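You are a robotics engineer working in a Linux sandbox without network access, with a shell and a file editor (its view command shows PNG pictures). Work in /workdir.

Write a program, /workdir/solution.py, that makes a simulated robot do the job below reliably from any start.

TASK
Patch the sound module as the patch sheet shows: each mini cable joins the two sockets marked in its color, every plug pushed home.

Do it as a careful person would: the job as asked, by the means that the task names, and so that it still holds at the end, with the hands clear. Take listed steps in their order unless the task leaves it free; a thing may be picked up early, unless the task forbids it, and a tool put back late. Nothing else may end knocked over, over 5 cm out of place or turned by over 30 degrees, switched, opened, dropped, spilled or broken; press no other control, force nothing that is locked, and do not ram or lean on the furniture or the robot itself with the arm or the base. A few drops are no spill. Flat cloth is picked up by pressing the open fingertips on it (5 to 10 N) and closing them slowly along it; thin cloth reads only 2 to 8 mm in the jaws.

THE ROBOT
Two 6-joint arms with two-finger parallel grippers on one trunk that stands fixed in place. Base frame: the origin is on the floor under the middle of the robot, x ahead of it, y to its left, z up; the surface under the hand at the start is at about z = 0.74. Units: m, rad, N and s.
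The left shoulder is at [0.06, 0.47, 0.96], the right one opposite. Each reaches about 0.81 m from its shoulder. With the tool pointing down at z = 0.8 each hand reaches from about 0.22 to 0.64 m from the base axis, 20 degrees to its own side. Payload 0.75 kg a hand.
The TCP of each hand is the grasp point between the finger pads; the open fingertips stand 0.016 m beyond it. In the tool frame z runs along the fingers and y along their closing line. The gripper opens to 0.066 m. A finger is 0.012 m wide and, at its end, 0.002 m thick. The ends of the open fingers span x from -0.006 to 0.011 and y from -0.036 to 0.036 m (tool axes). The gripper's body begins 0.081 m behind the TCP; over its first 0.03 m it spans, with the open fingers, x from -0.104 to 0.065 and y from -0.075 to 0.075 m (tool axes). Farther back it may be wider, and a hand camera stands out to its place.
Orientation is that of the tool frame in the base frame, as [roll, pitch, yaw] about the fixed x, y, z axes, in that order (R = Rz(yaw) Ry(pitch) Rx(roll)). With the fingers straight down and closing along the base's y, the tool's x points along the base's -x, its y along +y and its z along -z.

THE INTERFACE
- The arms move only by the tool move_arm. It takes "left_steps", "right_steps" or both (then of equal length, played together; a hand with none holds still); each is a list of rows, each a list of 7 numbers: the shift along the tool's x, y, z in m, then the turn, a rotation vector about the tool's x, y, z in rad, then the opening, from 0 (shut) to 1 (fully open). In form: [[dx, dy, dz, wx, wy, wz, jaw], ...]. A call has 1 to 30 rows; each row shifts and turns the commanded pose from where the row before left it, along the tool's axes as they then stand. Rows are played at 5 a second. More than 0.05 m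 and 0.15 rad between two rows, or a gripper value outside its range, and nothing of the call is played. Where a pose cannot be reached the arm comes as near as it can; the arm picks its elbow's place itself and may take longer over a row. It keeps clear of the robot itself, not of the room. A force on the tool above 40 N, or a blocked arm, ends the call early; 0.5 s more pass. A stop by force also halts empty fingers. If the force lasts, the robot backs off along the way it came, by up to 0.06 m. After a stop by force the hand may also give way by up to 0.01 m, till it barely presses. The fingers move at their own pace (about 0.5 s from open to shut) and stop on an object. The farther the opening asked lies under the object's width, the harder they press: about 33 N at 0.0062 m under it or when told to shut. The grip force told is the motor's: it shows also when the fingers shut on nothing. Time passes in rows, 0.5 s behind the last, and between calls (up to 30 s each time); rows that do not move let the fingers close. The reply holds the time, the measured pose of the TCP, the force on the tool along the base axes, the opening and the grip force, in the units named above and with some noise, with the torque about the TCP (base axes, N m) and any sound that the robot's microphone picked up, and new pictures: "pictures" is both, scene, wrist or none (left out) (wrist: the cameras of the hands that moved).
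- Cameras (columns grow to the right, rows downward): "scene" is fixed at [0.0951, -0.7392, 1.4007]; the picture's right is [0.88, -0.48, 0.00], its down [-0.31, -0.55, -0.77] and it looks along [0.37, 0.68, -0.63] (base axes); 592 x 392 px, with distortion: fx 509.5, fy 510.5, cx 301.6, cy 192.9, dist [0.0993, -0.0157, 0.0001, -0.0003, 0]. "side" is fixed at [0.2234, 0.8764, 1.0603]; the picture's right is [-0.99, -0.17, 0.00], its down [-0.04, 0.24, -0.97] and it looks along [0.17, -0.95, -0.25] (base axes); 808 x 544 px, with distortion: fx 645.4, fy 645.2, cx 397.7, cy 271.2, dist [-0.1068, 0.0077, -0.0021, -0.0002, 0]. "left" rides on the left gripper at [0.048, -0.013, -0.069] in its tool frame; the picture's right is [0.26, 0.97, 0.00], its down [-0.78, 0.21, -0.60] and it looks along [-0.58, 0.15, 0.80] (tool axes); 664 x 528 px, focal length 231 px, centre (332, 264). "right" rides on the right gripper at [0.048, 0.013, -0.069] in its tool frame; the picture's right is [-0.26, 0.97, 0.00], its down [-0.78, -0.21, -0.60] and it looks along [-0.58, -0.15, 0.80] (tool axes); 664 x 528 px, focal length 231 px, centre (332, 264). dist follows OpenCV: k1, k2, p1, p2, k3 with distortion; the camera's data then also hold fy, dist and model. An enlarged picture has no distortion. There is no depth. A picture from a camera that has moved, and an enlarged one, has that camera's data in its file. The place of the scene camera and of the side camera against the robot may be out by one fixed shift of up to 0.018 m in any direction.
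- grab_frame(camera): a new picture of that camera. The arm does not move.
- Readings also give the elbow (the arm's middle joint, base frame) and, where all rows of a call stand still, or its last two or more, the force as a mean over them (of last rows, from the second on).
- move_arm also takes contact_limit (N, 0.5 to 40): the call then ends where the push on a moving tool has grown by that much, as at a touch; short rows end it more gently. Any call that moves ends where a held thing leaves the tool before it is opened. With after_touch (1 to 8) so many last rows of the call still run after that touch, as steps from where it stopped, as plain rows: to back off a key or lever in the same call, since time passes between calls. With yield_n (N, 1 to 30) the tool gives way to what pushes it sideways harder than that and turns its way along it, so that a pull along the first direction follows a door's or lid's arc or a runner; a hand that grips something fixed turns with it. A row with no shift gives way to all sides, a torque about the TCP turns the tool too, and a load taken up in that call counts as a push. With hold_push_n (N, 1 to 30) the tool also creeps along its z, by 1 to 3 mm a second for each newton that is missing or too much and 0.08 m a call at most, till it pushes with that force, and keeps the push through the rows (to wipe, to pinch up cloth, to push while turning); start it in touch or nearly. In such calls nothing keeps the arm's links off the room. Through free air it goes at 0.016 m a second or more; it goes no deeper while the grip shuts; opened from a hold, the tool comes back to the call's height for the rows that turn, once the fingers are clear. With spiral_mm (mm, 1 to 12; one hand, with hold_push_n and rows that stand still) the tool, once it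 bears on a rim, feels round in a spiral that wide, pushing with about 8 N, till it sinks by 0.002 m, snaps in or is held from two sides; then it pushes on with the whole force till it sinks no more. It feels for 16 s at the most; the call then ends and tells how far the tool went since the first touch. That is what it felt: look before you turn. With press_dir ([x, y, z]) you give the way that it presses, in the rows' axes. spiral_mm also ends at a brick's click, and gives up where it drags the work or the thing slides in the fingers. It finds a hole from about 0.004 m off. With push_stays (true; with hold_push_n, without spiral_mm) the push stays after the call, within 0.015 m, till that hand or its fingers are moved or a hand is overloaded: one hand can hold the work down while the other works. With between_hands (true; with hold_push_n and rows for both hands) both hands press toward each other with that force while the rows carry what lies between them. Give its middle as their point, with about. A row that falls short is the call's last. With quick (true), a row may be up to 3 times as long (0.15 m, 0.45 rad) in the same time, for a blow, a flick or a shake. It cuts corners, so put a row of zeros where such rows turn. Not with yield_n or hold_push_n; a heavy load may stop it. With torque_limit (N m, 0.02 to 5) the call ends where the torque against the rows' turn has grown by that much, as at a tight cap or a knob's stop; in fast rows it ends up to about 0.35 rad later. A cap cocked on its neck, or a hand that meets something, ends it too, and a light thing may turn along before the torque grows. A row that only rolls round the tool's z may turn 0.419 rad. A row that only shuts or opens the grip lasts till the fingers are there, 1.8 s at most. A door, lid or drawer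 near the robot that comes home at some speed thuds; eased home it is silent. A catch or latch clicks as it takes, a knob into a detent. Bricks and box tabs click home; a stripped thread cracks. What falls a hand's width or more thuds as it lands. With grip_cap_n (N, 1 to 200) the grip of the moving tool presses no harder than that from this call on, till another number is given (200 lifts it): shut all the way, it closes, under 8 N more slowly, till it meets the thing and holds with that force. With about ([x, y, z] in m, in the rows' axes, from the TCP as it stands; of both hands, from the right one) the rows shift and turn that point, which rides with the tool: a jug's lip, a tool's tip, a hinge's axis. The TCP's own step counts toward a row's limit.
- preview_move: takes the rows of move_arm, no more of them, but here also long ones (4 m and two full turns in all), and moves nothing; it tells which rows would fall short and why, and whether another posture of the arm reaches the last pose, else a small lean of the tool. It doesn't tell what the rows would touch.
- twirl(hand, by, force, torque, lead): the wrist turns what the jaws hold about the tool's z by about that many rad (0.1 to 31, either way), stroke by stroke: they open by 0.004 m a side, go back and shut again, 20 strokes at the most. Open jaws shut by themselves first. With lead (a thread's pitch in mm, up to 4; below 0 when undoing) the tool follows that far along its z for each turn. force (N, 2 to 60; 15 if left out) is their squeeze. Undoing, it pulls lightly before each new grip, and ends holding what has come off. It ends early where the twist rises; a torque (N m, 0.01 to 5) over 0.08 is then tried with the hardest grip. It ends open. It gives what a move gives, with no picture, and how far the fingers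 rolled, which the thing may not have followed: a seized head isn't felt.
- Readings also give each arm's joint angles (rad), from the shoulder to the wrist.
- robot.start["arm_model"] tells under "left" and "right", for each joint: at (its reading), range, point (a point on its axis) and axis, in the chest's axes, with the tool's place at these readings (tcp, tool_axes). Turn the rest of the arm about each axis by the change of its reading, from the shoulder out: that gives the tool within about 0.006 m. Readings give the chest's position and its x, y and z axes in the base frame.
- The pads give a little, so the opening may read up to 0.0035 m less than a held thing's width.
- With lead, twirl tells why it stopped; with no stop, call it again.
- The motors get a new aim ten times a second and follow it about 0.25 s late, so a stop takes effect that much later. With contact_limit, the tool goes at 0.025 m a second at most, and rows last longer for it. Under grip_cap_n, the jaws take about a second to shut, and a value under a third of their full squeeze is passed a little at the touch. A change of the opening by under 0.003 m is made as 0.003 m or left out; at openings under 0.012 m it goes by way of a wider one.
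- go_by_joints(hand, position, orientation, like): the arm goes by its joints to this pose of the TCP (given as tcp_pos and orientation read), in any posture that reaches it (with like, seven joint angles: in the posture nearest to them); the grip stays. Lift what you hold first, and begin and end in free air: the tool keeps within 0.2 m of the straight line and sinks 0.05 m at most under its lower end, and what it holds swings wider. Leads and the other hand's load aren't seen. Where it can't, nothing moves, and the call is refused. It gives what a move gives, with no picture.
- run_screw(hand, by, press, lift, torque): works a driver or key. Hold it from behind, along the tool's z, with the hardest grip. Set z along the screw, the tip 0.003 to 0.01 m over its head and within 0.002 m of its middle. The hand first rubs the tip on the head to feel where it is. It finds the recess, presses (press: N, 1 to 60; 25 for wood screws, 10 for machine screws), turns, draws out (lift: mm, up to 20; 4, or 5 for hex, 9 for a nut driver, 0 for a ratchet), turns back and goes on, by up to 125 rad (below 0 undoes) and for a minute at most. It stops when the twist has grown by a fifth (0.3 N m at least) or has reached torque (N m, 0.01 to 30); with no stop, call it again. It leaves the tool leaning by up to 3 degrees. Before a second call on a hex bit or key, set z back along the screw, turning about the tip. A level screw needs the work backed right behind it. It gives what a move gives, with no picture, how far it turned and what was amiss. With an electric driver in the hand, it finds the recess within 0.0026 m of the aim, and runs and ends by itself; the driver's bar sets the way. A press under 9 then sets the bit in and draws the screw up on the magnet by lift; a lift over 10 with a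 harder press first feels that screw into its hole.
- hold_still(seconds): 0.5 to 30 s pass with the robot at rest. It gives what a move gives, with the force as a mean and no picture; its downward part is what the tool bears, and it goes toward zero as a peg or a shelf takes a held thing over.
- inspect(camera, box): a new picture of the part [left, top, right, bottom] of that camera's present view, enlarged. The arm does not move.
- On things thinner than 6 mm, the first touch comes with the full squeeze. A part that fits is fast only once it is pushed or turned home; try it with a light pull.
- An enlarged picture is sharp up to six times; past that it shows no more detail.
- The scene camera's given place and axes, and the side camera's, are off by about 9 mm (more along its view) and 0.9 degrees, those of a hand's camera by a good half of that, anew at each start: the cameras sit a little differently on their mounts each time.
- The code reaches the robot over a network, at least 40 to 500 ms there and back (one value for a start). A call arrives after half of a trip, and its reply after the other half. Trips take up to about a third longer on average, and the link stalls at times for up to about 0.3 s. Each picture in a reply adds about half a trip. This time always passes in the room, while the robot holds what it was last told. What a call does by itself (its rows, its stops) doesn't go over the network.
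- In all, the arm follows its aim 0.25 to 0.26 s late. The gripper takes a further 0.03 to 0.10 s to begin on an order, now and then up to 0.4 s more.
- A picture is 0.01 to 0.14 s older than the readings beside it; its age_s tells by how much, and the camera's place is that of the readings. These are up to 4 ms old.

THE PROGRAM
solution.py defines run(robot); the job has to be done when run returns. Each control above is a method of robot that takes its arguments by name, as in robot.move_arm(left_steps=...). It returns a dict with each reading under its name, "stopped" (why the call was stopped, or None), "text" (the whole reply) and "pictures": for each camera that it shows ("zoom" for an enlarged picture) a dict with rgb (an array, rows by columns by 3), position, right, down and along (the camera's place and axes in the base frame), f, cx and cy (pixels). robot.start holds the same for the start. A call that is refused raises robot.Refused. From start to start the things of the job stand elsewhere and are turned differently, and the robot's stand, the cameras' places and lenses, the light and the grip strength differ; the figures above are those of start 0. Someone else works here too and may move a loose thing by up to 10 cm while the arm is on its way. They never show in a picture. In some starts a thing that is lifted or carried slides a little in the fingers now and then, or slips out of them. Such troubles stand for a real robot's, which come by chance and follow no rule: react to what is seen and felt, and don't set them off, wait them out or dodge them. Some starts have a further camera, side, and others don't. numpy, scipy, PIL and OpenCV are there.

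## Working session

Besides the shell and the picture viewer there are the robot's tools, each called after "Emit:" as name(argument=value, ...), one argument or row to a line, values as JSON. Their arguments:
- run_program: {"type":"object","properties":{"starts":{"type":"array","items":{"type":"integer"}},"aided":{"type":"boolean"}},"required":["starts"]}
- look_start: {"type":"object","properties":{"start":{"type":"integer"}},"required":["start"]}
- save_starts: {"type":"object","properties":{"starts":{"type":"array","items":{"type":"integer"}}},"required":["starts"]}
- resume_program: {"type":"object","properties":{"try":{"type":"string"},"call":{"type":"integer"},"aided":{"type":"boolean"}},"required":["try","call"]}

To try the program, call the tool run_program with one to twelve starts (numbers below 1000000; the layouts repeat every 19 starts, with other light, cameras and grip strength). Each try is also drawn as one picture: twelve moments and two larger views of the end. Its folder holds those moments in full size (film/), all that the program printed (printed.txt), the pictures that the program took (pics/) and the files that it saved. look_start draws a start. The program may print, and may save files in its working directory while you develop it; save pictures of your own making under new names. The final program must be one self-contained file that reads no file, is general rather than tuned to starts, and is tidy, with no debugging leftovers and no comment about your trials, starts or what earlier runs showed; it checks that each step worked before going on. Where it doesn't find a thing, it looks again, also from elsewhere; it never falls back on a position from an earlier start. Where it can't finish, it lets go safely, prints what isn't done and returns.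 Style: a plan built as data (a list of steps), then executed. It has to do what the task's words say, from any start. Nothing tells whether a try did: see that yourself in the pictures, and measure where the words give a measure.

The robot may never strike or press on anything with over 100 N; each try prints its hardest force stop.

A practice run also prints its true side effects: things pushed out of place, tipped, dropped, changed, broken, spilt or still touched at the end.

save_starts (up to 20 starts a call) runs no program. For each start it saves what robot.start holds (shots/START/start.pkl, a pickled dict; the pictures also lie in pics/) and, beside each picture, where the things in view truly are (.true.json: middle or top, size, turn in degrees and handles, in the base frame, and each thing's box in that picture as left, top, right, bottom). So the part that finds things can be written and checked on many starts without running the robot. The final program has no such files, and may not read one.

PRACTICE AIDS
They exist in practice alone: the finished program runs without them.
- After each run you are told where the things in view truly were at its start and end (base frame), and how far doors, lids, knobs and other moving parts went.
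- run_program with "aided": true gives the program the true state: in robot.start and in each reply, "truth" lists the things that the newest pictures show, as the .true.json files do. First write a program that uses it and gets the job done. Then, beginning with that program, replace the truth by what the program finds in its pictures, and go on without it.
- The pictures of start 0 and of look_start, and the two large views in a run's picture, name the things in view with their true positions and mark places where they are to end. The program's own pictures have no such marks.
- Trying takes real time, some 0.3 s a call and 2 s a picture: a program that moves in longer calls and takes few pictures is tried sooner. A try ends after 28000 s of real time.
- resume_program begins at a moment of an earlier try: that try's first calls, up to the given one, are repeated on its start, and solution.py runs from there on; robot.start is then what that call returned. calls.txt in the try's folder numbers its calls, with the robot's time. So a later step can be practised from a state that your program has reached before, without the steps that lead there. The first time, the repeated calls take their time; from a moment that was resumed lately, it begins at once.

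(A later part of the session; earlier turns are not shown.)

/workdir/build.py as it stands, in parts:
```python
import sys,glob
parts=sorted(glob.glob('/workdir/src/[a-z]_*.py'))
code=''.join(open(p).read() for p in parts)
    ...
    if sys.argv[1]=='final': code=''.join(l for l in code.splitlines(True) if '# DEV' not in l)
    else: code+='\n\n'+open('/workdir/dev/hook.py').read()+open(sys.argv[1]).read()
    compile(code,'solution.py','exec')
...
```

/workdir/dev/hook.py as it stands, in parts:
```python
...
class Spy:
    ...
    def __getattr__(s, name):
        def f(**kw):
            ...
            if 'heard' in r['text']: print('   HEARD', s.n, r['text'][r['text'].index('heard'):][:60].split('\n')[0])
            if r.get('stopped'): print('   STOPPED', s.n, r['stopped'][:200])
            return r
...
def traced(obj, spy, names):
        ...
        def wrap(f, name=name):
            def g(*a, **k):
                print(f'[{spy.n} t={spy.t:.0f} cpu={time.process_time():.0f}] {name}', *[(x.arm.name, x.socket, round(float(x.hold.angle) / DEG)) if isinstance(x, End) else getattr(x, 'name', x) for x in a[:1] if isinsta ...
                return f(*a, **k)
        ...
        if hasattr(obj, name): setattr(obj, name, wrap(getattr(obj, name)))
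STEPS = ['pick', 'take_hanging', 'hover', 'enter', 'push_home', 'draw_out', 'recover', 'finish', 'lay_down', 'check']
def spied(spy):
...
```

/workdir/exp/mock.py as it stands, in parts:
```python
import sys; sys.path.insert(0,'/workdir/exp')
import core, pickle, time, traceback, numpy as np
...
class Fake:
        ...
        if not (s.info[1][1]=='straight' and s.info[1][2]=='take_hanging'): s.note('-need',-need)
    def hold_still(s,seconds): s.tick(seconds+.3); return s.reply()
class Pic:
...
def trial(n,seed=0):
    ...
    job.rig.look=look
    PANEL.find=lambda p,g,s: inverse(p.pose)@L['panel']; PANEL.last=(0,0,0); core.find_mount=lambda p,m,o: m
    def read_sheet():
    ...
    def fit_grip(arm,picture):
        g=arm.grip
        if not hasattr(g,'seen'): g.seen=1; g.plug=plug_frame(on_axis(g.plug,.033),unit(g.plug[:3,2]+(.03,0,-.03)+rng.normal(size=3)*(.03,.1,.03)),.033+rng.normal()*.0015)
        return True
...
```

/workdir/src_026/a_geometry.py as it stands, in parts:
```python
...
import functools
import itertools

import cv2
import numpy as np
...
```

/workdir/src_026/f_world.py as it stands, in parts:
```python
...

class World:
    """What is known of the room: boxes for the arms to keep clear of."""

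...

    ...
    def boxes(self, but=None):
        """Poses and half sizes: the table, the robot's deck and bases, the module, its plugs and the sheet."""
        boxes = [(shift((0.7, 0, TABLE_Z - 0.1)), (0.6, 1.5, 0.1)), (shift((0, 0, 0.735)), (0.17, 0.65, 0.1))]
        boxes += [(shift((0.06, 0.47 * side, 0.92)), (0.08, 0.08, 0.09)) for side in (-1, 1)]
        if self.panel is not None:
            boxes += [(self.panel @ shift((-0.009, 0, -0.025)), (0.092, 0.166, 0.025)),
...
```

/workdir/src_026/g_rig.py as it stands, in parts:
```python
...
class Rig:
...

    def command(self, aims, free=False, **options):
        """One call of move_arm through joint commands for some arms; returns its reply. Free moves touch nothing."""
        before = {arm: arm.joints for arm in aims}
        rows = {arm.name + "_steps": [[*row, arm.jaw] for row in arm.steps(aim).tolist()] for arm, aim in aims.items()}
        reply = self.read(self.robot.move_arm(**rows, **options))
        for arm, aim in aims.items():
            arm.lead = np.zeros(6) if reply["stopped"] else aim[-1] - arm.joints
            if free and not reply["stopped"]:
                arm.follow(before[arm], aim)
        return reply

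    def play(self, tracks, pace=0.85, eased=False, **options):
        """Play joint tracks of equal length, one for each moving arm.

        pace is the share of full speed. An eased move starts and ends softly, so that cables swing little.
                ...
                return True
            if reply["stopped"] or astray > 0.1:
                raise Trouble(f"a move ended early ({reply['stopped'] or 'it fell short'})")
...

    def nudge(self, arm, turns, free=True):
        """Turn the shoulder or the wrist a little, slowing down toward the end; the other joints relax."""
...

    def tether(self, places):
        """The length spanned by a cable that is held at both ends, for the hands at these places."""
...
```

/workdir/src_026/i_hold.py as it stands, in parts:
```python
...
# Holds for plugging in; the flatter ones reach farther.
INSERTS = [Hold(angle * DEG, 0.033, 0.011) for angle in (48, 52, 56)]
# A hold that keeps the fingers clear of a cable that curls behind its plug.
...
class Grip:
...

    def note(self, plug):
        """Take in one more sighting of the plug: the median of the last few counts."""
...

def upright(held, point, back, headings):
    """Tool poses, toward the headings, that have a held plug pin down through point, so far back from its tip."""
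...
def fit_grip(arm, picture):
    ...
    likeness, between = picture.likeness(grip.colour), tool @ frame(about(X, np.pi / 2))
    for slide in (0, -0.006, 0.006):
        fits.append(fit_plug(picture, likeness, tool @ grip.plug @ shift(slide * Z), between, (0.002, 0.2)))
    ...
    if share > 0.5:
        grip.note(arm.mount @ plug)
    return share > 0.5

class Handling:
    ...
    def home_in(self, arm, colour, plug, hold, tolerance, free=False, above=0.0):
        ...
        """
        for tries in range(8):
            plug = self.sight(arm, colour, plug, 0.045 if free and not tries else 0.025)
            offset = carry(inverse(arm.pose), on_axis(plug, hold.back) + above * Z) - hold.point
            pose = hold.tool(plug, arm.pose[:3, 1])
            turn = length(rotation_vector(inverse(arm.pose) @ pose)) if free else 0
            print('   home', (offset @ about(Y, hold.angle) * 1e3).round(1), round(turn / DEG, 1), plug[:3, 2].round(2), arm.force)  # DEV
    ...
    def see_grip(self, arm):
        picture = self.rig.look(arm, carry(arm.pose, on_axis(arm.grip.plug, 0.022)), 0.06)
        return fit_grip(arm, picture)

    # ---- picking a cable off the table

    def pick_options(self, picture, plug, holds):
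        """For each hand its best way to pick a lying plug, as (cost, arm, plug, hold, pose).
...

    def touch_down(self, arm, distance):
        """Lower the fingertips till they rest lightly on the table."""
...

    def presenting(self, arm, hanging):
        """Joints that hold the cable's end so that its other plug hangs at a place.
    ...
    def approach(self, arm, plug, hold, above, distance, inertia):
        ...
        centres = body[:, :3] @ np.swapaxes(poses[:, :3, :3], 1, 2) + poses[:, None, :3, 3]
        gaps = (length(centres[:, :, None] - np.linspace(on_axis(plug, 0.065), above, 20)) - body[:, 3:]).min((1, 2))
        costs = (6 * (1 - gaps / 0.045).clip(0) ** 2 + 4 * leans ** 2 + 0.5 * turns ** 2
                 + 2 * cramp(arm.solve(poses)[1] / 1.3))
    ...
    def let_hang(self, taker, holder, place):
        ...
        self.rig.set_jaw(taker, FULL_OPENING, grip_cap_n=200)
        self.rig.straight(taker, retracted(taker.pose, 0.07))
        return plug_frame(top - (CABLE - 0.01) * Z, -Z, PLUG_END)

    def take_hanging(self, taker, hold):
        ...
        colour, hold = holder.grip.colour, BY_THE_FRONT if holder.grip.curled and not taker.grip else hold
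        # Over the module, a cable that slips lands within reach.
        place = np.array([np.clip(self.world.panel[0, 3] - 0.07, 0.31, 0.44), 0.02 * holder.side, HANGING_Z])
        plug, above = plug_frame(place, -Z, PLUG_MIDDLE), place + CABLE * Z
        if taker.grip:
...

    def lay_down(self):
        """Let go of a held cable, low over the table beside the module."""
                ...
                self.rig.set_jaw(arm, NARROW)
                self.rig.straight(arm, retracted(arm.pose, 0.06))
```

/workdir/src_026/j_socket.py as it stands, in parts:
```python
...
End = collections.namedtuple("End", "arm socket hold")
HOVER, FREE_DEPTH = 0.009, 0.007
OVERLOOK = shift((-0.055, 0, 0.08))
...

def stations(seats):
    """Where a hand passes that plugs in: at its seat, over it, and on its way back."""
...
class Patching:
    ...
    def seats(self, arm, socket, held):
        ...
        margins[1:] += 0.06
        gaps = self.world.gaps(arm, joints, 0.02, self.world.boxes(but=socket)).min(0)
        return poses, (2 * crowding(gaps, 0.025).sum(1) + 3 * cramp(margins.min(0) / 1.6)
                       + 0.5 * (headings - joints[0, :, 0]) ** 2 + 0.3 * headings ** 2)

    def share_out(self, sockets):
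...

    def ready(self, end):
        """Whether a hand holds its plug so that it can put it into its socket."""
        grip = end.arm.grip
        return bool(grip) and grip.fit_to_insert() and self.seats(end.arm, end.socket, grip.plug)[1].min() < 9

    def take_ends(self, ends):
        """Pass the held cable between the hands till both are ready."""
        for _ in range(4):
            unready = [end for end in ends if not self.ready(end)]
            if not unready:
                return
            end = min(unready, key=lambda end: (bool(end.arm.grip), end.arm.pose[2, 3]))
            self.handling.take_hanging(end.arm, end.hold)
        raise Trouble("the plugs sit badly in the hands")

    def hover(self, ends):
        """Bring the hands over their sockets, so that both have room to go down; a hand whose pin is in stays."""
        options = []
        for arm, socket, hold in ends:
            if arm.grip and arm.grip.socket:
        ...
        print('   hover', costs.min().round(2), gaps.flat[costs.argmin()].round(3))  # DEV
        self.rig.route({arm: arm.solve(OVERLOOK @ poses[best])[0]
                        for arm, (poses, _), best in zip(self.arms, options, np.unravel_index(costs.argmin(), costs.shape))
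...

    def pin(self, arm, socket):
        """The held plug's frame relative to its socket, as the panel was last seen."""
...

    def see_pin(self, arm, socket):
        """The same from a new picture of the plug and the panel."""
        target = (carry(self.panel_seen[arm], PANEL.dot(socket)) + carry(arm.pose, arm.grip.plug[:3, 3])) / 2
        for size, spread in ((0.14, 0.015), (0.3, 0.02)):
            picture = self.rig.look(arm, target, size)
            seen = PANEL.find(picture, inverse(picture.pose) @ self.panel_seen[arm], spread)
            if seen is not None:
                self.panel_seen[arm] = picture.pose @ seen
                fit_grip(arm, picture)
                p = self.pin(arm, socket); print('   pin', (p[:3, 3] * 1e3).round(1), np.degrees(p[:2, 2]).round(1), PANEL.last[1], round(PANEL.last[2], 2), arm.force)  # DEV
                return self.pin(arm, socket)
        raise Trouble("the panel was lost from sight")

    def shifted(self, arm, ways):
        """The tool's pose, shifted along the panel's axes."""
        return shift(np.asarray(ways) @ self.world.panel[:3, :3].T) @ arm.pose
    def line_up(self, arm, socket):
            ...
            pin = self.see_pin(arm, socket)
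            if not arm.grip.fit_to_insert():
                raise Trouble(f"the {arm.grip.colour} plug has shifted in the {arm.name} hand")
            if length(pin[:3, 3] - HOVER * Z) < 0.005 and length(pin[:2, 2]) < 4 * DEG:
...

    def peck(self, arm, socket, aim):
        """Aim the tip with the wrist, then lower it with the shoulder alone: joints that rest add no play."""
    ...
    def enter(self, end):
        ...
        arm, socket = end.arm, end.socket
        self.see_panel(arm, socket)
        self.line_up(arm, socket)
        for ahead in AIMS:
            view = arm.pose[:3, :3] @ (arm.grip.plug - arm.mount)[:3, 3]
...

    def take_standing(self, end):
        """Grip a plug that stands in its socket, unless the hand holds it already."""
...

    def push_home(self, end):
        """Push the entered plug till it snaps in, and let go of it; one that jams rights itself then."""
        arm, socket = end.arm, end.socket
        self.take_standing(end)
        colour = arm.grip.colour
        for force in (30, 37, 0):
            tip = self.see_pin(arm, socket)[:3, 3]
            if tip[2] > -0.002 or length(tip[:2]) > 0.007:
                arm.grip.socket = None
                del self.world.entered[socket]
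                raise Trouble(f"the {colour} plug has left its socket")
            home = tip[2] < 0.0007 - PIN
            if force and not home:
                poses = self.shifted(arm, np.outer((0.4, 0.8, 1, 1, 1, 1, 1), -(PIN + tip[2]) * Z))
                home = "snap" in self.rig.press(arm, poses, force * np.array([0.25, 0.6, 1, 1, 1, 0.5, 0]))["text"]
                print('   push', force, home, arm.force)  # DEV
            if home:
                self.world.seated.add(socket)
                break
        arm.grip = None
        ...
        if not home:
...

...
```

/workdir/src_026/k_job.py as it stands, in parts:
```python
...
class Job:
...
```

View /workdir/v/a.png

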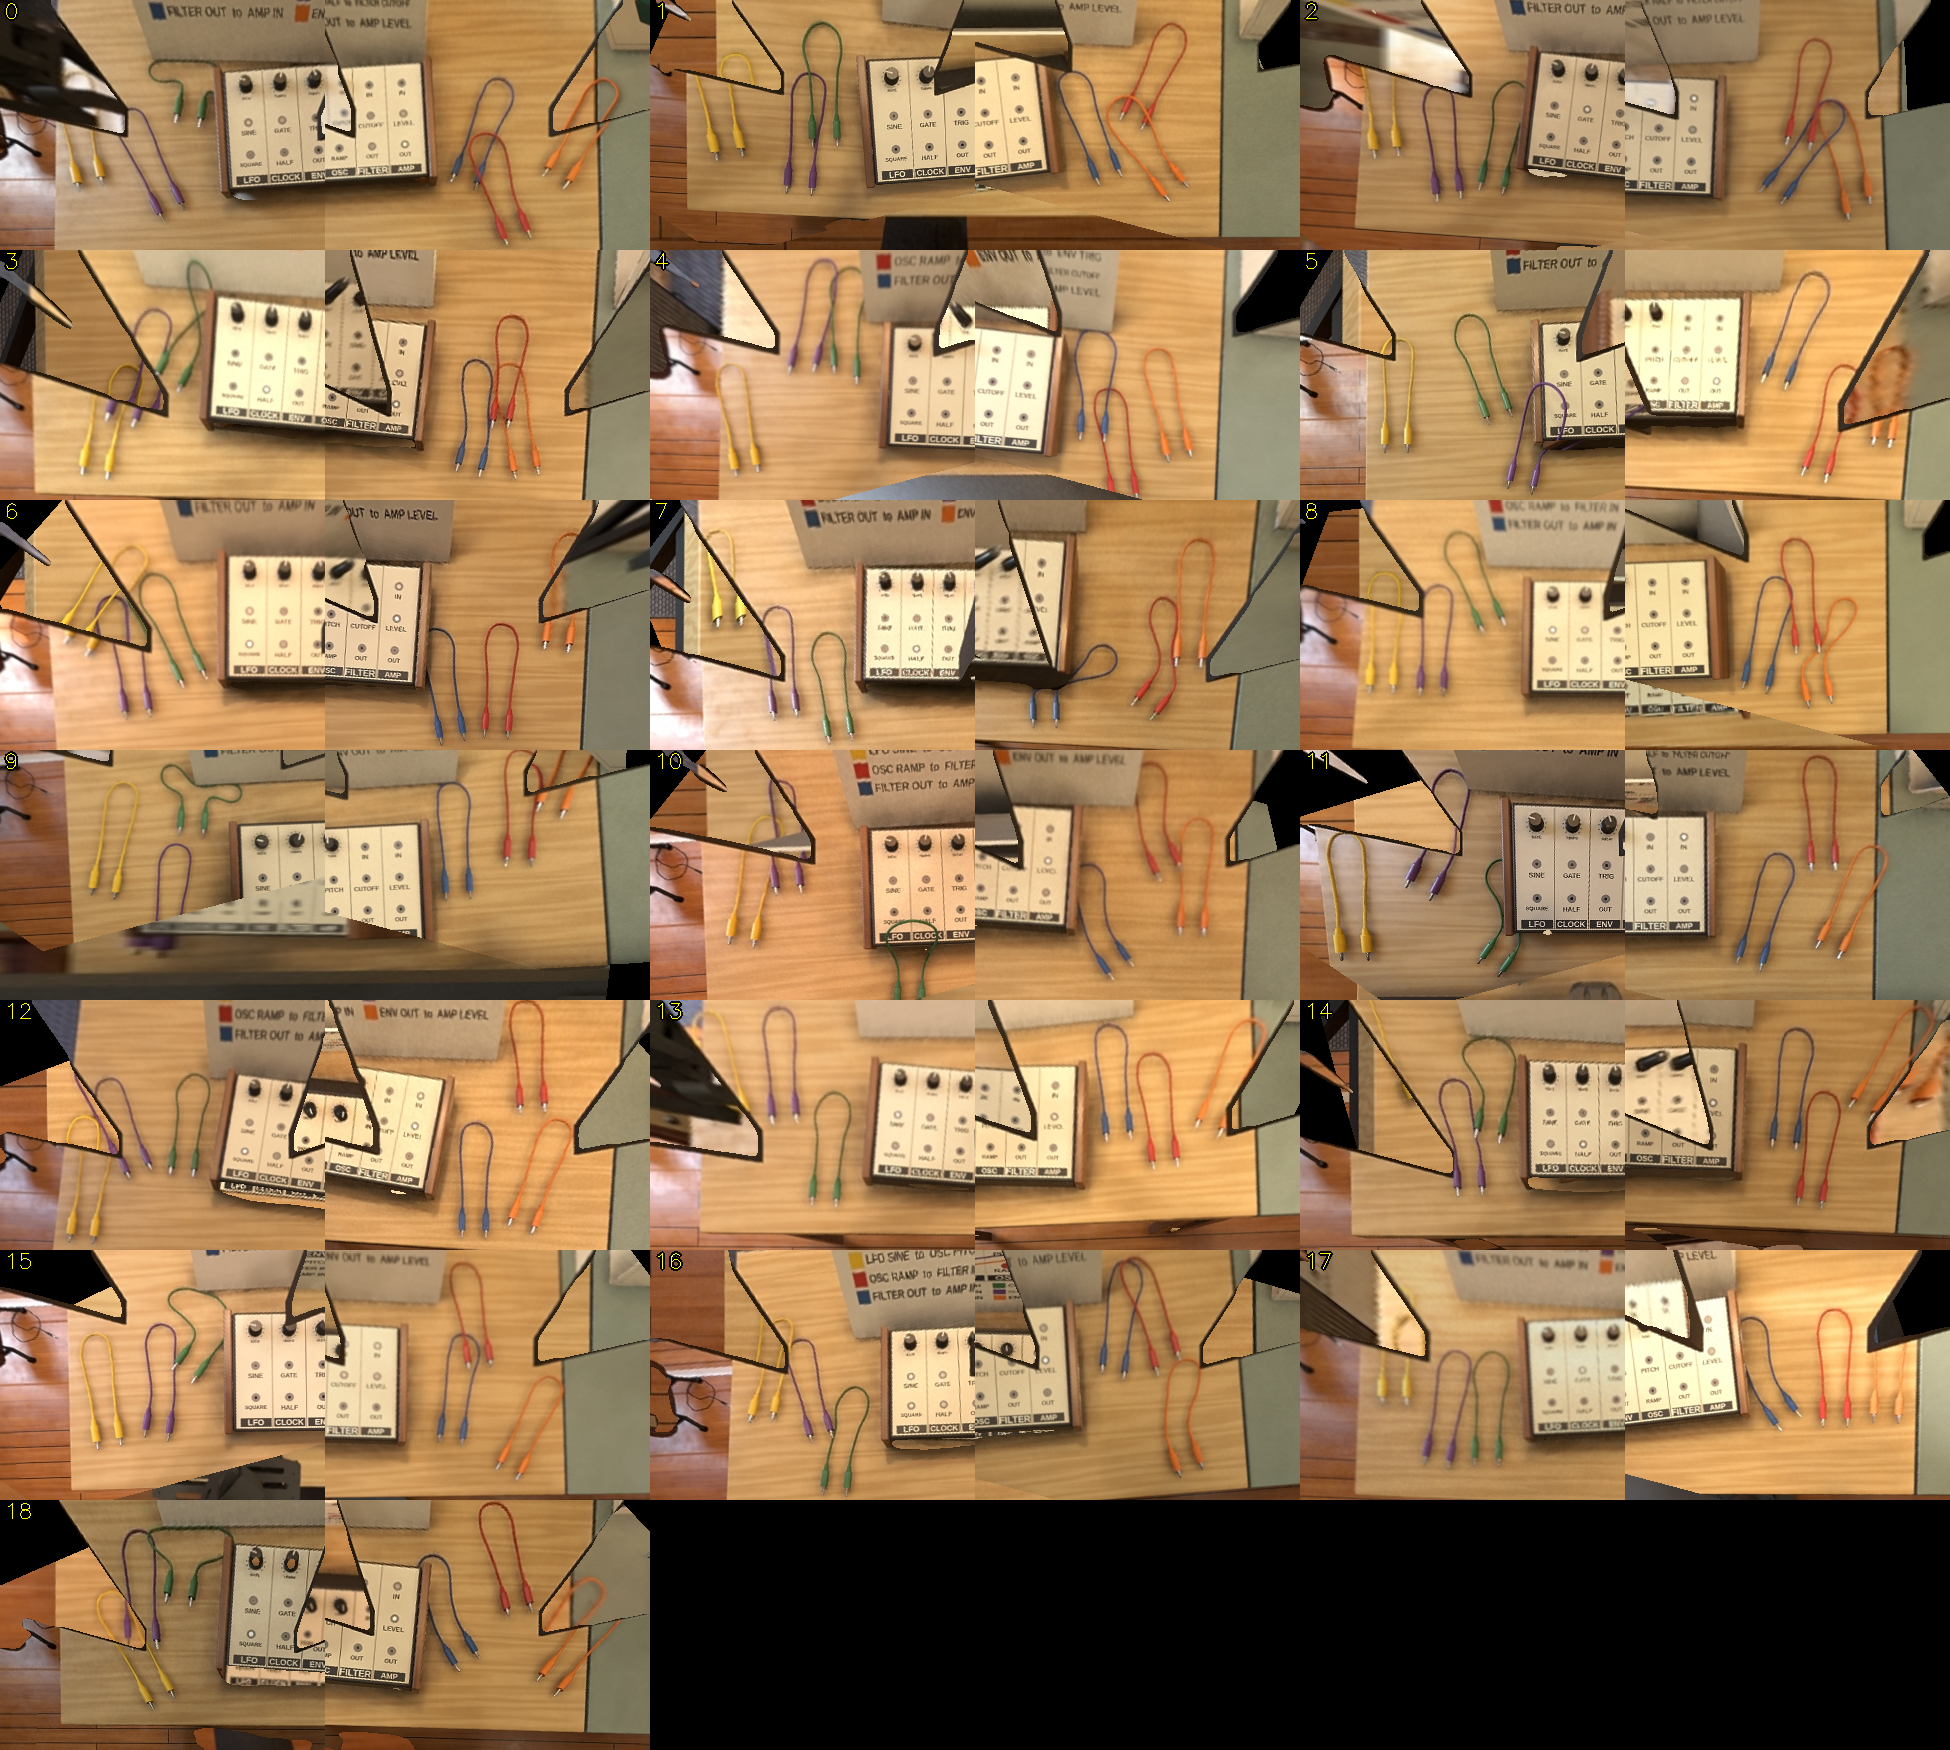

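```bash
cd /workdir && cat > exp/e1.py <<'E'
import sys; sys.path.insert(0,'/workdir/exp')
from ed import *
A,G,I,J,K=('/workdir/src/'+n for n in('a_geometry.py','g_rig.py','i_hold.py','j_socket.py','k_job.py'))
sub(A,"import itertools\n","import itertools\nimport re\n")
between(G,"    def command(self","    def play(self",'''    def command(self, aims, free=False, **options):
        """One call of move_arm through joint commands for some arms; returns its reply. Free moves touch nothing."""
        before = {arm: arm.joints for arm in aims}
        rows = {arm.name + "_steps": [[*row, arm.jaw] for row in arm.steps(aim).tolist()] for arm, aim in aims.items()}
        reply = self.read(self.robot.move_arm(**rows, **options))
        short = re.search(r"out of reach.*?row (\\d+)", reply["text"])
        for arm, aim in aims.items():
            aim = aim[:int(short[1])] if short else aim
            arm.lead = np.zeros(6) if reply["stopped"] else aim[-1] - arm.joints
            if free and not reply["stopped"]:
                arm.follow(before[arm], aim)
        return {**reply, "short": bool(short)}

''')
sub(G,'''if reply["stopped"] or astray > 0.1:''','''if reply["stopped"] or reply["short"] or astray > 0.1:''')
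between(G,"    def nudge(self","    def tether(",'''    def withdraw(self, arm, distance):
        """Draw the hand back along its fingers, or more steeply upward where it lacks room."""
        rises = np.array([0, 0.5, 1, 2, 6])
        poses = shift(distance * unit(np.outer(rises, Z) - arm.pose[:3, 2])) @ arm.pose
        joints, margin = arm.solve(poses)
        other = self.other(arm)
        gaps = np.c_[self.world.gaps(arm, joints), gap_between((arm, other), (joints, other.joints))]
        costs = 0.2 * np.sqrt(rises) + crowding(gaps, 0.025).sum(1) + (1 - margin / 0.05).clip(0) ** 2
        self.straight(arm, poses[costs.argmin()], pace=0.4)

    def nudge(self, arm, turns, free=True):
        """Turn the shoulder and the wrist from where they stand by each row of turns; the other joints relax."""
        aims = arm.aims(arm.joints + turns)
        aims[1:] = np.where(SHOULDER + WRIST, aims[1:], arm.joints)
        if self.command({arm: aims}, free)["stopped"]:
            raise Trouble(f"the {arm.name} hand has met something")
        self.check_grips()

    def press(self, arm, poses, forces):
        """Go through poses, one a row, with the joints wound up to push straight down with these forces."""
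        aims = arm.aims(self.track(arm, poses)) + np.outer([0, *forces], arm.give(-Z))
        reply = self.command({arm: aims})
        if reply["short"]:
            self.command({arm: arm.joints + np.outer((1, 0.5, 0), arm.lead)})
        self.check_grips()
        return reply

''')
# ---- holds
sub(I,"Hold(angle * DEG, 0.033, 0.011)","Hold(angle * DEG, 0.030, 0.009)")
between(I,"    def note(self","def upright(",'''    def note(self, plug, eye):
        """Take in one more sighting from the eye: the median of the last few counts, till the plug is seen to move."""
        if length(unit(on_axis(plug, PIN) - eye) - unit(on_axis(self.plug, PIN) - eye)) > 0.004:
            self.sightings.clear()
        self.sightings.append(on_axis(plug, np.array([0, BARREL_END])))
        tip, rear = np.median(self.sightings[-5:], 0)
        self.plug = plug_frame(tip, unit(tip - rear))

    def misfit(self):
        """How far the plug is from sitting as it should for plugging in; up to 1 is good."""
        axis, offset = self.plug[:3, 2], self.plug[:3, 3] - INSERTS[0].point
        return max(abs(np.cross(offset, axis)[1]) / 0.005, abs(offset @ axis - 0.031) / 0.007,
                   abs(np.arctan2(axis[0], axis[2]) / DEG - 50) / 13, abs(axis[1]) / 0.3) if self.sightings else np.inf


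''')
sub(I,"for slide in (0, -0.006, 0.006):","for slide in (0, -0.006, 0.006, -0.012, 0.012):")
sub(I,"        grip.note(arm.mount @ plug)\n","        grip.note(arm.mount @ plug, arm.mount[:3, 3])\n")
sub(I,'''        return fit_grip(arm, picture)
''','''        if not fit_grip(arm, picture):
            arm.grip.sightings.clear()
''')
sub(I,'''        for tries in range(8):
            plug = self.sight(arm, colour, plug, 0.045 if free and not tries else 0.025)
''','''        first = plug
        for tries in range(8):
            plug = self.sight(arm, colour, plug, 0.045 if free and not tries else 0.025)
            if free and length(plug[:3, 2] - first[:3, 2]) > 25 * DEG:
                raise Trouble(f"the {arm.name} hand pushes the {colour} plug away")
''')
sub(I,"inverse(arm.pose) @ pose)) if free else 0","inverse(arm.pose) @ pose)) if free and tries < 3 else 0")
between(I,"    def pick_options(","    def touch_down(",'''    def pick_options(self, picture, colour, plug):
        """For each hand its best way to pick a lying plug, as (cost, arm, plug, hold, pose).

        No cable should lie under the fingers, nor across the plug, least of all ahead of the fingers.
        """
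        rolls, angles, backs = combinations(np.arange(-30, 31, 10) * DEG, np.arange(75, 126, 10) * DEG, np.linspace(0.021, 0.033, 4))
        flat = plug_frame(on_axis(plug, PLUG_MIDDLE), level(plug[:3, 2]), PLUG_MIDDLE)
        across = np.cross(Z, flat[:3, 2])
        poses = Hold(angles, backs, PICK_DEPTH).tool(flat, about(flat[:3, 2], rolls) @ -across)
        likeness = {name: picture.likeness(name) for name in COLOURS}

        def covered(points, colours):
            pixels = picture.pixel(carry(inverse(picture.pose), points))
            return np.max([sample(likeness[name], pixels) for name in colours], 0) > 0.6

        along, aside = combinations(np.linspace(-0.008, 0.008, 13), np.r_[-0.016:-0.007:0.001, 0.0075:0.017:0.001])
        clutter = covered(on_axis(plug, backs[:, None] + along) + np.outer(aside, across) - 0.003 * Z, COLOURS).mean(1)
        along = np.arange(0.002, 0.07, 0.001)
        crossed = covered(on_axis(plug, along) + 0.004 * Z, set(COLOURS) - {colour})
        burden = (crossed * np.where(along < backs[:, None] + 0.008, 3, 1)).max(1)
        for arm in self.arms:
            joints, margin = arm.solve(poses)
            costs = (3 * (angles - 85 * DEG) ** 2 + 8 * rolls ** 2 + 40 * abs(backs - 0.028)
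                     + 5 * np.tanh(8 * clutter) + burden + length(plug[:3, 3] - arm.shoulder)
                     + crowding(self.world.gaps(arm, joints, NARROW)[:, 1:] - 0.003, 0.025).sum(1)
                     + cramp(np.minimum(margin, arm.solve(shift(0.06 * Z) @ poses)[1]))
                     + self.rig.whim * self.rig.chance.normal())
            best = costs.argmin()
            print('      option', arm.name, costs[best].round(1), clutter[best].round(2), burden[best]) if costs[best] < 9 else 0  # DEV
            yield costs[best], arm, plug, Hold(angles[best], backs[best], PICK_DEPTH), poses[best]

    def pick(self, colour):
        """Find the cable, pick it up by one of its plugs and lift it till the other one hangs free."""
        for picture, plugs in self.survey.search(colour):
            options = [option for plug in plugs for option in self.pick_options(picture, colour, plug)]
            cost, arm, plug, hold, pose = min(options, key=lambda option: option[0])
            print('   pick', [round(float(o[0]), 2) for o in options], arm.name, plug[:3, 3].round(3), np.degrees(hold.angle).round(), hold.back)  # DEV
            if cost < 17:
                break
        else:
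            raise Trouble(f"no {colour} plug was found within reach")
        other = self.rig.other(arm)
        arm.jaw = NARROW / FULL_OPENING
        self.rig.route({arm: arm.solve(shift(0.05 * Z) @ pose)[0], other: other.home})
        self.home_in(arm, colour, plug, hold, (0.003, 0.005, 0.004), above=0.007)
        self.touch_down(arm, 0.009)
        self.rig.set_jaw(arm, 0, grip_cap_n=14)
        if arm.opening > ONE_PLUG[1]:
            self.pass_over_neighbour(arm)
        self.rig.straight(arm, shift(0.01 * Z) @ arm.pose, pace=0.35)
        self.shut(arm, colour, hold, grip_cap_n=200)
        # Drawn forward first, the plug comes out from under a cable that lies across it.
        draws = np.linspace(0, 0.06, 7)
        poses = shift(np.outer(draws, level(plug[:3, 2])) + 0.02 * Z) @ arm.pose
        joints, margin = arm.solve(poses)
        room = np.minimum(self.world.gaps(arm, joints)[:, 1:].min(1), margin)
        self.rig.straight(arm, poses[(draws + 5 * np.minimum.accumulate(room).clip(None, 0.02)).argmax()], pace=0.35)
        self.rig.straight(arm, shift(0.05 * Z) @ arm.pose)
        self.lift(arm)
        self.see_grip(arm)

''')
sub(I,'''        gaps = (length(centres[:, :, None] - np.linspace(on_axis(plug, 0.065), above, 20)) - body[:, 3:]).min((1, 2))
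''','''        rear = on_axis(plug, 0.065)
        cable = np.vstack([np.linspace(rear, end, 20) for end in (above, rear + 0.2 * Z, on_axis(plug, 0.14))])
        gaps = (length(centres[:, :, None] - cable) - body[:, 3:]).min((1, 2))
''')
sub(I,'''        self.rig.straight(taker, retracted(taker.pose, 0.07))
        return plug_frame(top - (CABLE - 0.01) * Z, -Z, PLUG_END)
''','''        self.rig.straight(taker, retracted(taker.pose, 0.07))
        return self.sight(taker, holder.grip.colour, plug_frame(top - (CABLE - 0.01) * Z, -Z, PLUG_END), 0.045)
''')
sub(I,'''        # Over the module, a cable that slips lands within reach.
        place = np.array([np.clip(self.world.panel[0, 3] - 0.07, 0.31, 0.44), 0.02 * holder.side, HANGING_Z])
''','''        place = self.middle() + 0.02 * holder.side * Y
''')
sub(I,'''    def presenting(self''','''    def middle(self):
        """Where the hands meet: over the module, so that a cable that slips lands within reach."""
        return np.array([np.clip(self.world.panel[0, 3] - 0.07, 0.31, 0.44), 0, HANGING_Z])

    def presenting(self''')
sub(I,'''    def lay_down(self):''','''    def spread(self):
        """Hold both ends side by side and leaning forward, so that the slack falls away from the hands."""
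        self.rig.route({arm: arm.solve(frame(attitude(-35 * DEG * arm.side, 15 * DEG), self.middle() + (0, 0.105 * arm.side, 0.08)))[0]
                        for arm in self.arms})
        [self.rig.look(arm) for arm in self.arms[:1]]; self.rig.robot.grab_frame(camera='scene')  # DEV

    def lay_down(self):''')
sub(I,"                self.rig.straight(arm, retracted(arm.pose, 0.06))","                self.rig.withdraw(arm, 0.06)")
# ---- sockets
between(J,"HOVER, FREE_DEPTH","def stations",'''HOVER, FREE_DEPTH, INSIDE = 0.009, 0.007, 0.0036
OVERLOOK = shift((-0.055, 0, 0.08))
# Where to land the pin, try after try: (ahead, aside) from the hole. A picture tells its distance least well.
LANDINGS = np.array([(-2.5, 0), (-2, 0), (-4.5, 0), (0, 0), (-2.5, 2), (-2.5, -2), (-2.5, 0)]) / 1000
# A light zigzag forward over the panel, row by row: the tip's advance, the hand's roll, the depth that is asked.
ZIGZAG = np.transpose([np.interp(np.arange(13), (0, 8, 12), (0, 0.0042, 0.0042)),
                       np.interp(np.arange(13), (0, 8, 12), (0.12, 0.12, 0.05)) * np.sin(np.arange(13) * np.pi / 2),
                       np.interp(np.arange(13), (0, 8, 12), (0.004, 0.006, 0.008))])


''')
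sub(J,'''        gaps = self.world.gaps(arm, joints, 0.02, self.world.boxes(but=socket)).min(0)
''','''        gaps = self.world.gaps(arm, joints, 0.02, self.world.boxes(but=socket)).min(0)
        # A push is commanded well below the seat, and the robot refuses commands near its own body.
        gaps = np.c_[gaps, self.world.gaps(arm, arm.solve(shift(-0.06 * Z) @ poses)[0], 0.02, BODY)]
''')
between(J,"    def ready(self","    def hover(",'''    def ready(self, end):
        """Whether a hand holds its plug so that it can put it into its socket; less will do once the other plug is home."""
        grip = end.arm.grip
        if not grip:
            return False
        allowed = 2 if self.world.seated.intersection(self.world.wiring[grip.colour]) else 1
        return grip.misfit() < allowed and self.seats(end.arm, end.socket, grip.plug)[1].min() < 9 * allowed

    def take_ends(self, ends):
        """Pass the held cable between the hands till both are ready."""
        for _ in range(5):
            unready = [end for end in ends if not self.ready(end)]
            if not unready:
                return self.handling.spread()
            end = min(unready, key=lambda end: (bool(end.arm.grip), end.arm.pose[2, 3]))
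            self.handling.take_hanging(end.arm, end.hold)
        raise Trouble("the plugs sit badly in the hands")

''')
between(J,"        self.rig.route({arm: arm.solve(OVERLOOK","    def pin(self",'''        goals = {arm: arm.solve(OVERLOOK @ poses[best])[0]
                 for arm, (poses, _), best in zip(self.arms, options, np.unravel_index(costs.argmin(), costs.shape))
                 if not (arm.grip and arm.grip.socket)}
        self.rig.route(goals)
        for end in ends:
            if end.arm in goals:
                self.see_panel(end.arm, end.socket)

    def see_panel(self, arm, socket):
        """Find the panel afresh in a wide picture, if need be from farther back; notices when the module has been moved."""
        marks = [(PANEL.dot(seated) + 0.014 * Z, self.world.entered[seated]) for seated in self.world.seated]
        for spread in (0.05, 0.15):
            picture = self.rig.look(arm, self.world.socket(socket) + 0.02 * Z, 0.3 + spread)
            guesses = frame(about(X, np.array([0, 4, -4]) * DEG)) @ inverse(picture.pose) @ self.world.panel
            sightings = (PANEL.find(picture, guess, spread, marks) for guess in guesses)
            seen = next((seen for seen in sightings if seen is not None), None)
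            if seen is not None:
                self.panel_seen[arm] = picture.pose @ seen
                print('   panel', ((self.panel_seen[arm] - self.world.panel)[:3, 3] * 1e3).round(1), PANEL.last[1], round(PANEL.last[2], 2))  # DEV
                if length(carry(self.panel_seen[arm], PANEL.dot(socket)) - self.world.socket(socket)) < 0.04:
                    return
                self.world.place_panel([levelled(picture.pose, seen)])
                raise Trouble("the module has moved")
            print('   panel not seen')  # DEV
            self.rig.withdraw(arm, 0.05)
        raise Trouble("the panel was not seen")

''')
between(J,"    def see_pin(self","    def shifted(",'''    def see_pin(self, arm, socket):
        """The same from a new picture of the plug and the panel."""
        target = (carry(self.panel_seen[arm], PANEL.dot(socket)) + carry(arm.pose, arm.grip.plug[:3, 3])) / 2
        for size, spread in ((0.14, 0.015), (0.3, 0.02)):
            picture = self.rig.look(arm, target, size)
            seen = PANEL.find(picture, inverse(picture.pose) @ self.panel_seen[arm], spread)
            if seen is not None:
                self.panel_seen[arm] = picture.pose @ seen
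                if not fit_grip(arm, picture):
                    self.handling.see_grip(arm)
                p = self.pin(arm, socket); print('   pin', (p[:3, 3] * 1e3).round(1), np.degrees(p[:2, 2]).round(1), PANEL.last[1], round(PANEL.last[2], 2), arm.force, len(arm.grip.sightings))  # DEV
                return self.pin(arm, socket)
        raise Trouble("the panel was lost from sight")

''')
sub(J,"            if not arm.grip.fit_to_insert():\n","            if arm.grip.misfit() > 2:\n")
between(J,"    def peck(self","    def take_standing(",'''    def steering(self, arm):
        """Joint turns that move the pin's tip.

        First for a metre along each of the panel's axes, by the shoulder and the wrist; then for a metre down by
        the shoulder alone, and how far that takes the tip aside. The other joints rest, and so add no play.
        """
        tip, rear = ((arm.slopes(point) @ self.world.panel[:3, :3]).T for point in on_axis(arm.grip.plug, np.array([0, 0.003])))
        down = SHOULDER / -tip[2, 1]
        return np.linalg.pinv(np.vstack([tip * (SHOULDER + WRIST), (rear - tip) * WRIST]))[:, :3], down, tip @ down + Z

    def feel(self, arm, socket, landing):
        """Aim the tip with the wrist, land it short of the hole, and rub it across till it drops in."""
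        ahead = level(arm.pose[:3, 2] @ self.world.panel[:3, :3])
        spot = landing @ (ahead, np.cross(Z, ahead))
        for left in range(4, -1, -1):
            way = spot - self.pin(arm, socket)[:3, 3]
            steer, down, drift = self.steering(arm)
            turns = steer @ way
            height = turns[1] / down[1]
            miss, low = length((way + drift * way[2])[:2]), min(-way[2], height) < 0.004
            print('      aim', ((way + drift * way[2])[:2] * 1e3).round(1), round(height * 1e3, 1), (turns * 1e3).round(1))  # DEV
            if not left or (miss < 0.002 and not low):
                break
            turns = down * (min(-way[2], height) - HOVER) if low else turns * WRIST
            self.rig.nudge(arm, np.outer((0.4, 0.8, 1), turns))
            self.see_pin(arm, socket)
        rub = ZIGZAG @ (steer @ ahead, np.eye(6)[5], down)
        q = arm.joints  # DEV
        self.rig.nudge(arm, np.vstack([turns * WRIST + np.outer((0.3, 0.8), height * down), turns + rub]), free=False)
        print('      feel', ((arm.joints - q) * 1e3).round(1), ((turns + rub[-1]) * 1e3).round(1), (arm.lead * 1e3).round(1))  # DEV
        pin = self.see_pin(arm, socket)
        if -0.0055 < pin[2, 3] < -0.002 and length(pin[:2, 3]) < 0.003:
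            # In the mouth: wiggle it deeper.
            self.rig.nudge(arm, np.outer((0.4, 0.8, 1, 1, 1), steer @ (0, 0, -0.009 - pin[2, 3]))
                           + np.outer((0.06, 0, -0.06, 0, 0), np.eye(6)[5]), free=False)
            print('      wiggle')  # DEV
            pin = self.see_pin(arm, socket)
        return pin

    def enter(self, end):
        """Get the pin into its socket."""
        arm, socket = end.arm, end.socket
        self.line_up(arm, socket)
        for landing in LANDINGS:
            print('    try', landing * 1e3)  # DEV
            pin = self.feel(arm, socket, landing)
            if pin[2, 3] < -INSIDE and length(pin[:2, 3]) < 0.0045:
                self.world.entered[socket], arm.grip.socket = arm.grip.colour, socket
                return
            if length(pin[:2, 2]) > 7 * DEG or length(pin[:2, 3]) > 0.009:
                self.line_up(arm, socket)
        raise Trouble(f"the {arm.grip.colour} plug did not find its socket")

''')
sub(J,'''            return
        self.see_panel(arm, socket)
        seated''','''            return
        seated''')
between(J,"    def push_home(self",None,'''    def push_home(self, end):
        """Push the entered plug till it snaps in, and let go of it; one that jams rights itself then."""
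        arm, socket = end.arm, end.socket
        self.take_standing(end)
        colour = arm.grip.colour
        for force in (30, 37, 0):
            pin = self.see_pin(arm, socket)
            if pin[2, 3] > 0.001 - INSIDE or length(pin[:2, 3]) > 0.007:
                arm.grip.socket = None
                del self.world.entered[socket]
                raise Trouble(f"the {colour} plug has left its socket")
            home = pin[2, 3] < -PIN
            if force and not home:
                way = np.r_[-0.7 * on_axis(pin, 0.03)[:2].clip(-0.004, 0.004), -PIN - pin[2, 3]]
                poses = self.shifted(arm, np.outer((0.4, 0.8, 1, 1, 1, 1, 1), way))
                home = "snap" in self.rig.press(arm, poses, force * np.array([0.25, 0.6, 1, 1, 1, 0.5, 0]))["text"]
                print('   push', force, home, (way * 1e3).round(1), arm.force); home and self.see_pin(arm, socket)  # DEV
            if home:
                self.world.seated.add(socket)
                break
        arm.grip = None
        self.rig.set_jaw(arm, NARROW)
        self.rig.withdraw(arm, 0.08)
        if not home:
            raise Trouble(f"the {colour} plug did not go home")

    def draw_out(self, end):
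        """Take a plug straight out of its socket again; lets go of one that stays."""
        arm, socket = end.arm, end.socket
        self.take_standing(end)
        for force in (6, 12, 20):
            if socket in self.world.seated:
                poses = shift(np.outer((0.4, 0.8, 1, 1), PIN * Z)) @ arm.pose
                if "pop" in self.rig.press(arm, poses, -force * np.array([0.3, 0.7, 1, 0]))["text"]:
                    self.world.seated.remove(socket)
        if socket in self.world.seated:
            arm.grip = None
            raise Trouble(f"the {self.world.entered[socket]} plug does not come out")
        arm.grip.socket = None
        del self.world.entered[socket]
        self.rig.straight(arm, shift(0.05 * Z) @ arm.pose, pace=0.35)
        self.handling.see_grip(arm)
''')
F='/workdir/src/f_world.py'
sub(F,'''        boxes = [(shift((0.7, 0, TABLE_Z - 0.1)), (0.6, 1.5, 0.1)), (shift((0, 0, 0.735)), (0.17, 0.65, 0.1))]
        boxes += [(shift((0.06, 0.47 * side, 0.92)), (0.08, 0.08, 0.09)) for side in (-1, 1)]
''','''        boxes = [(shift((0.7, 0, TABLE_Z - 0.1)), (0.6, 1.5, 0.1))] + BODY
''')
sub(F,"class World:",'''# The robot's deck and the arms' bases, as poses and half sizes.
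BODY = [(shift((0, 0, 0.735)), (0.17, 0.65, 0.1))] + [(shift((0.06, y, 0.92)), (0.08, 0.08, 0.09)) for y in (-0.47, 0.47)]


class World:''')
sub(F,"the table, the robot's deck and bases, the module","the table, the robot's body, the module")
sub(K,"(self.handling.pick, colour, {end.arm: end.hold for end in ends})","(self.handling.pick, colour)")
sub(K,"self.rig.straight(arm, shift(0.02 * low * Z) @ retracted(arm.pose, 0.05), pace=0.4)","self.rig.withdraw(arm, 0.06)")
sub(K,"for end in ends if end not in entered or end.socket not in self.world.seated]","for end in ends[::-1] if end not in entered or end.socket not in self.world.seated]")
sub('/workdir/dev/hook.py',"cpu={time.process_time():.0f}]","cpu={time.process_time():.0f} w={time.strftime(\"%H:%M:%S\")}]")
sub('/workdir/dev/hook.py',"'hover', ","'hover', 'spread', ")
sub('/workdir/dev/hook.py',"            if r.get('stopped'):","            if 'out of reach' in r['text']: print('   SHORT', s.n, r['text'][r['text'].index('out of reach'):][45:150].split('\\n')[0])\n            if r.get('stopped'):")
M='/workdir/exp/mock.py'
sub(M,"PANEL.find=lambda p,g,s:","PANEL.find=lambda p,g,s,m=():")
sub(M,"g.seen=1;","g.seen=1; g.sightings=[0];")
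sub(M,"    def hold_still(","    def grab_frame(s,camera): pass\n    def hold_still(")
E
python3 exp/e1.py && python3 build.py dev/d1.py && cd exp && time python3 mock.py -b 2>&1 | cut -c1-330
```

```text
0 seated 12 t 617 cpu 5 {}
     {'margin': (-0.033, 'take_ends blue ', ('left', ['play', 'straight', 'take_hanging'], 2, 3, [-0.81, 0.81, 0.46, -0.55, 1.43, 0.23])), 'arms': (0.016, 'take_ends yellow ', ('left', ['play', 'route', 'take_hanging'], 11, 12, [-1.17, 0.55, 0.99, 0.65, 1.18, -0.31])), '-need': (-0.287, 'hover yellow ', ('right', ['play', 'route
    ! green: the left hand pushes the green plug away
1 seated 12 t 654 cpu 5 {'green': 1}
     {'-need': (-0.286, 'hover yellow ', ('right', ['play', 'route', 'hover'], 8, 16, [1.1, 0.18, 1.8, -0.83, 1.05, 1.26])), 'plugs': (-0.004, 'enter blue l(0, 4)48', ('left', ['nudge', 'feel', 'enter'], 3, 15, [-1.1, 1.04, 0.96, -0.59, 0.4, 1.08]))}
2 seated 12 t 621 cpu 5 {}
     {'-need': (-0.291, 'take_ends blue ', ('right', ['play', 'route', 'spread'], 0, 16, [1.42, 0.12, 1.76, -1.14, 0.73, 1.03]))}
3 seated 12 t 611 cpu 5 {}
     {}
    ! green: the left hand cannot go straight there
    ! orange: the right hand cannot go straight there
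4 seated 12 t 637 cpu 5 {'green': 1, 'orange': 1}
     {'margin': (-0.037, 'take_ends purple ', ('right', ['play', 'straight', 'take_hanging'], 0, 3, [0.98, 0.18, 1.8, -1.64, 0.21, 1.19])), '-need': (-0.33, 'hover green ', ('right', ['play', 'route', 'hover'], 1, 26, [1.14, 0.09, 1.22, -0.98, 0.76, -0.61]))}
5 seated 12 t 617 cpu 5 {}
     {'module': (-0.0, 'push_home red r(2, 4)48', ('right', ['play', 'straight', 'withdraw'], 0, 6, [0.67, 1.0, 1.04, 0.94, 0.43, -1.42])), '-need': (-0.295, 'hover yellow ', ('right', ['play', 'route', 'hover'], 8, 17, [0.9, 0.6, 1.03, -0.41, 1.12, 0.65]))}
    ! blue: the left hand pushes the blue plug away
6 seated 12 t 648 cpu 5 {'blue': 1}
     {'margin': (-0.066, 'take_ends yellow ', ('left', ['play', 'straight', 'take_hanging'], 2, 3, [-0.95, 0.13, 1.85, 1.66, 0.18, -1.26])), '-need': (-0.29, 'take_ends blue ', ('right', ['play', 'route', 'let_hang'], 15, 16, [0.76, 0.37, 1.75, 2.25, 0.69, -2.35]))}
    ! purple: the right hand pushes the purple plug away
    ! orange: the right hand pushes the orange plug away
7 seated 12 t 680 cpu 6 {'purple': 1, 'orange': 1}
     {'margin': (-0.036, 'take_ends orange ', ('right', ['play', 'straight', 'withdraw'], 3, 4, [0.55, 0.69, 0.46, 0.53, 1.77, -0.24])), 'arms': (0.013, 'take_ends yellow ', ('right', ['play', 'route', 'spread'], 0, 26, [0.95, 0.22, 1.12, -1.09, 0.5, -0.53])), '-need': (-0.292, 'hover yellow ', ('right', ['play', 'route', 'hover
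8 seated 12 t 627 cpu 5 {}
     {'-need': (-0.292, 'take_ends blue ', ('right', ['play', 'route', 'let_hang'], 0, 25, [1.24, -0.03, 1.35, -1.05, 0.83, -0.56])), 'plugs': (-0.004, 'enter blue l(0, 4)48', ('left', ['nudge', 'feel', 'enter'], 5, 15, [-1.07, 1.03, 0.96, -0.64, 0.41, 0.85]))}
9 seated 12 t 632 cpu 5 {}
     {'margin': (-0.106, 'take_ends purple ', ('left', ['play', 'straight', 'take_hanging'], 1, 3, [-0.94, 0.0, 1.99, -1.8, 0.14, 1.24])), 'plugs': (-0.004, 'enter orange l(0, 2)48', ('left', ['nudge', 'feel', 'enter'], 5, 15, [-0.72, 0.37, 2.36, -1.9, 0.66, 2.37]))}
    ! blue: the right hand pushes the blue plug away
10 seated 12 t 641 cpu 5 {'blue': 1}
     {'-need': (-0.29, 'hover orange ', ('right', ['play', 'route', 'hover'], 7, 15, [1.04, 0.37, 1.48, -0.66, 1.08, 1.05]))}
11 seated 12 t 627 cpu 5 {}
     {'-need': (-0.289, 'hover purple ', ('right', ['play', 'route', 'hover'], 13, 16, [1.18, 0.25, 2.15, -1.51, 0.59, 1.89]))}
12 seated 12 t 633 cpu 5 {}
     {'arms': (0.019, 'enter green r(1, 2)48', ('right', ['nudge', 'feel', 'enter'], 9, 15, [0.9, 0.75, 1.59, -1.46, 0.56, 1.67])), '-need': (-0.281, 'take_ends green ', ('right', ['play', 'route', 'let_hang'], 0, 28, [0.7, 0.43, 1.18, 0.56, 0.86, -0.15])), 'plugs': (-0.0, 'enter blue l(0, 4)52', ('left', ['nudge', 'feel', 'ente
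13 seated 12 t 605 cpu 5 {}
     {'-need': (-0.3, 'hover yellow ', ('right', ['play', 'route', 'hover'], 8, 16, [0.98, 0.49, 1.25, -0.52, 1.1, 0.76]))}
    ! blue: the right hand cannot go straight there
14 seated 12 t 643 cpu 5 {'blue': 1}
     {'arms': (0.004, 'take_ends green ', ('left', ['play', 'route', 'take_hanging'], 11, 12, [-1.15, 0.54, 0.99, 0.55, 1.07, -0.32]))}
15 seated 12 t 617 cpu 5 {}
     {'-need': (-0.289, 'hover orange ', ('right', ['play', 'route', 'hover'], 7, 15, [1.11, 0.23, 1.69, -0.76, 1.04, 1.07]))}
16 seated 12 t 618 cpu 5 {}
     {'arms': (0.018, 'push_home green r(1, 2)48', ('right', ['set_jaw', 'push_home', 'f'], 0, 1, [1.06, 0.89, 1.33, -1.35, 0.56, 1.78])), '-need': (-0.283, 'take_ends yellow ', ('right', ['play', 'route', 'let_hang'], 27, 28, [1.06, 0.13, 1.23, -1.22, 0.57, -0.41]))}
17 seated 12 t 619 cpu 5 {}
     {'arms': (0.006, 'take_ends purple ', ('left', ['play', 'straight', 'take_hanging'], 3, 4, [-1.23, 0.63, 0.78, 0.69, 1.42, -0.43])), '-need': (-0.282, 'take_ends blue ', ('right', ['play', 'route', 'let_hang'], 0, 27, [1.18, -0.04, 1.33, -1.01, 0.78, -0.6]))}
    ! blue: the right hand cannot go straight there
18 seated 12 t 611 cpu 5 {'blue': 1}
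     {'arms': (0.019, 'push_home green r(1, 2)48', ('right', ['set_jaw', 'push_home', 'f'], 0, 1, [1.0, 0.81, 1.49, -1.41, 0.56, 1.93])), '-need': (-0.349, 'hover blue ', ('right', ['play', 'route', 'hover'], 1, 16, [0.78, 0.86, 0.67, 0.65, 1.28, -0.47]))}
{'find_module': 2, 'read_sheet': 2, 'find_cables': 4, 'pick': 128, 'take_ends': 264, 'hover': 36, 'enter': 99, 'push_home': 72, 'finish': 3}
real	1m38.111s
user	1m36.940s
sys	0m0.660s
```

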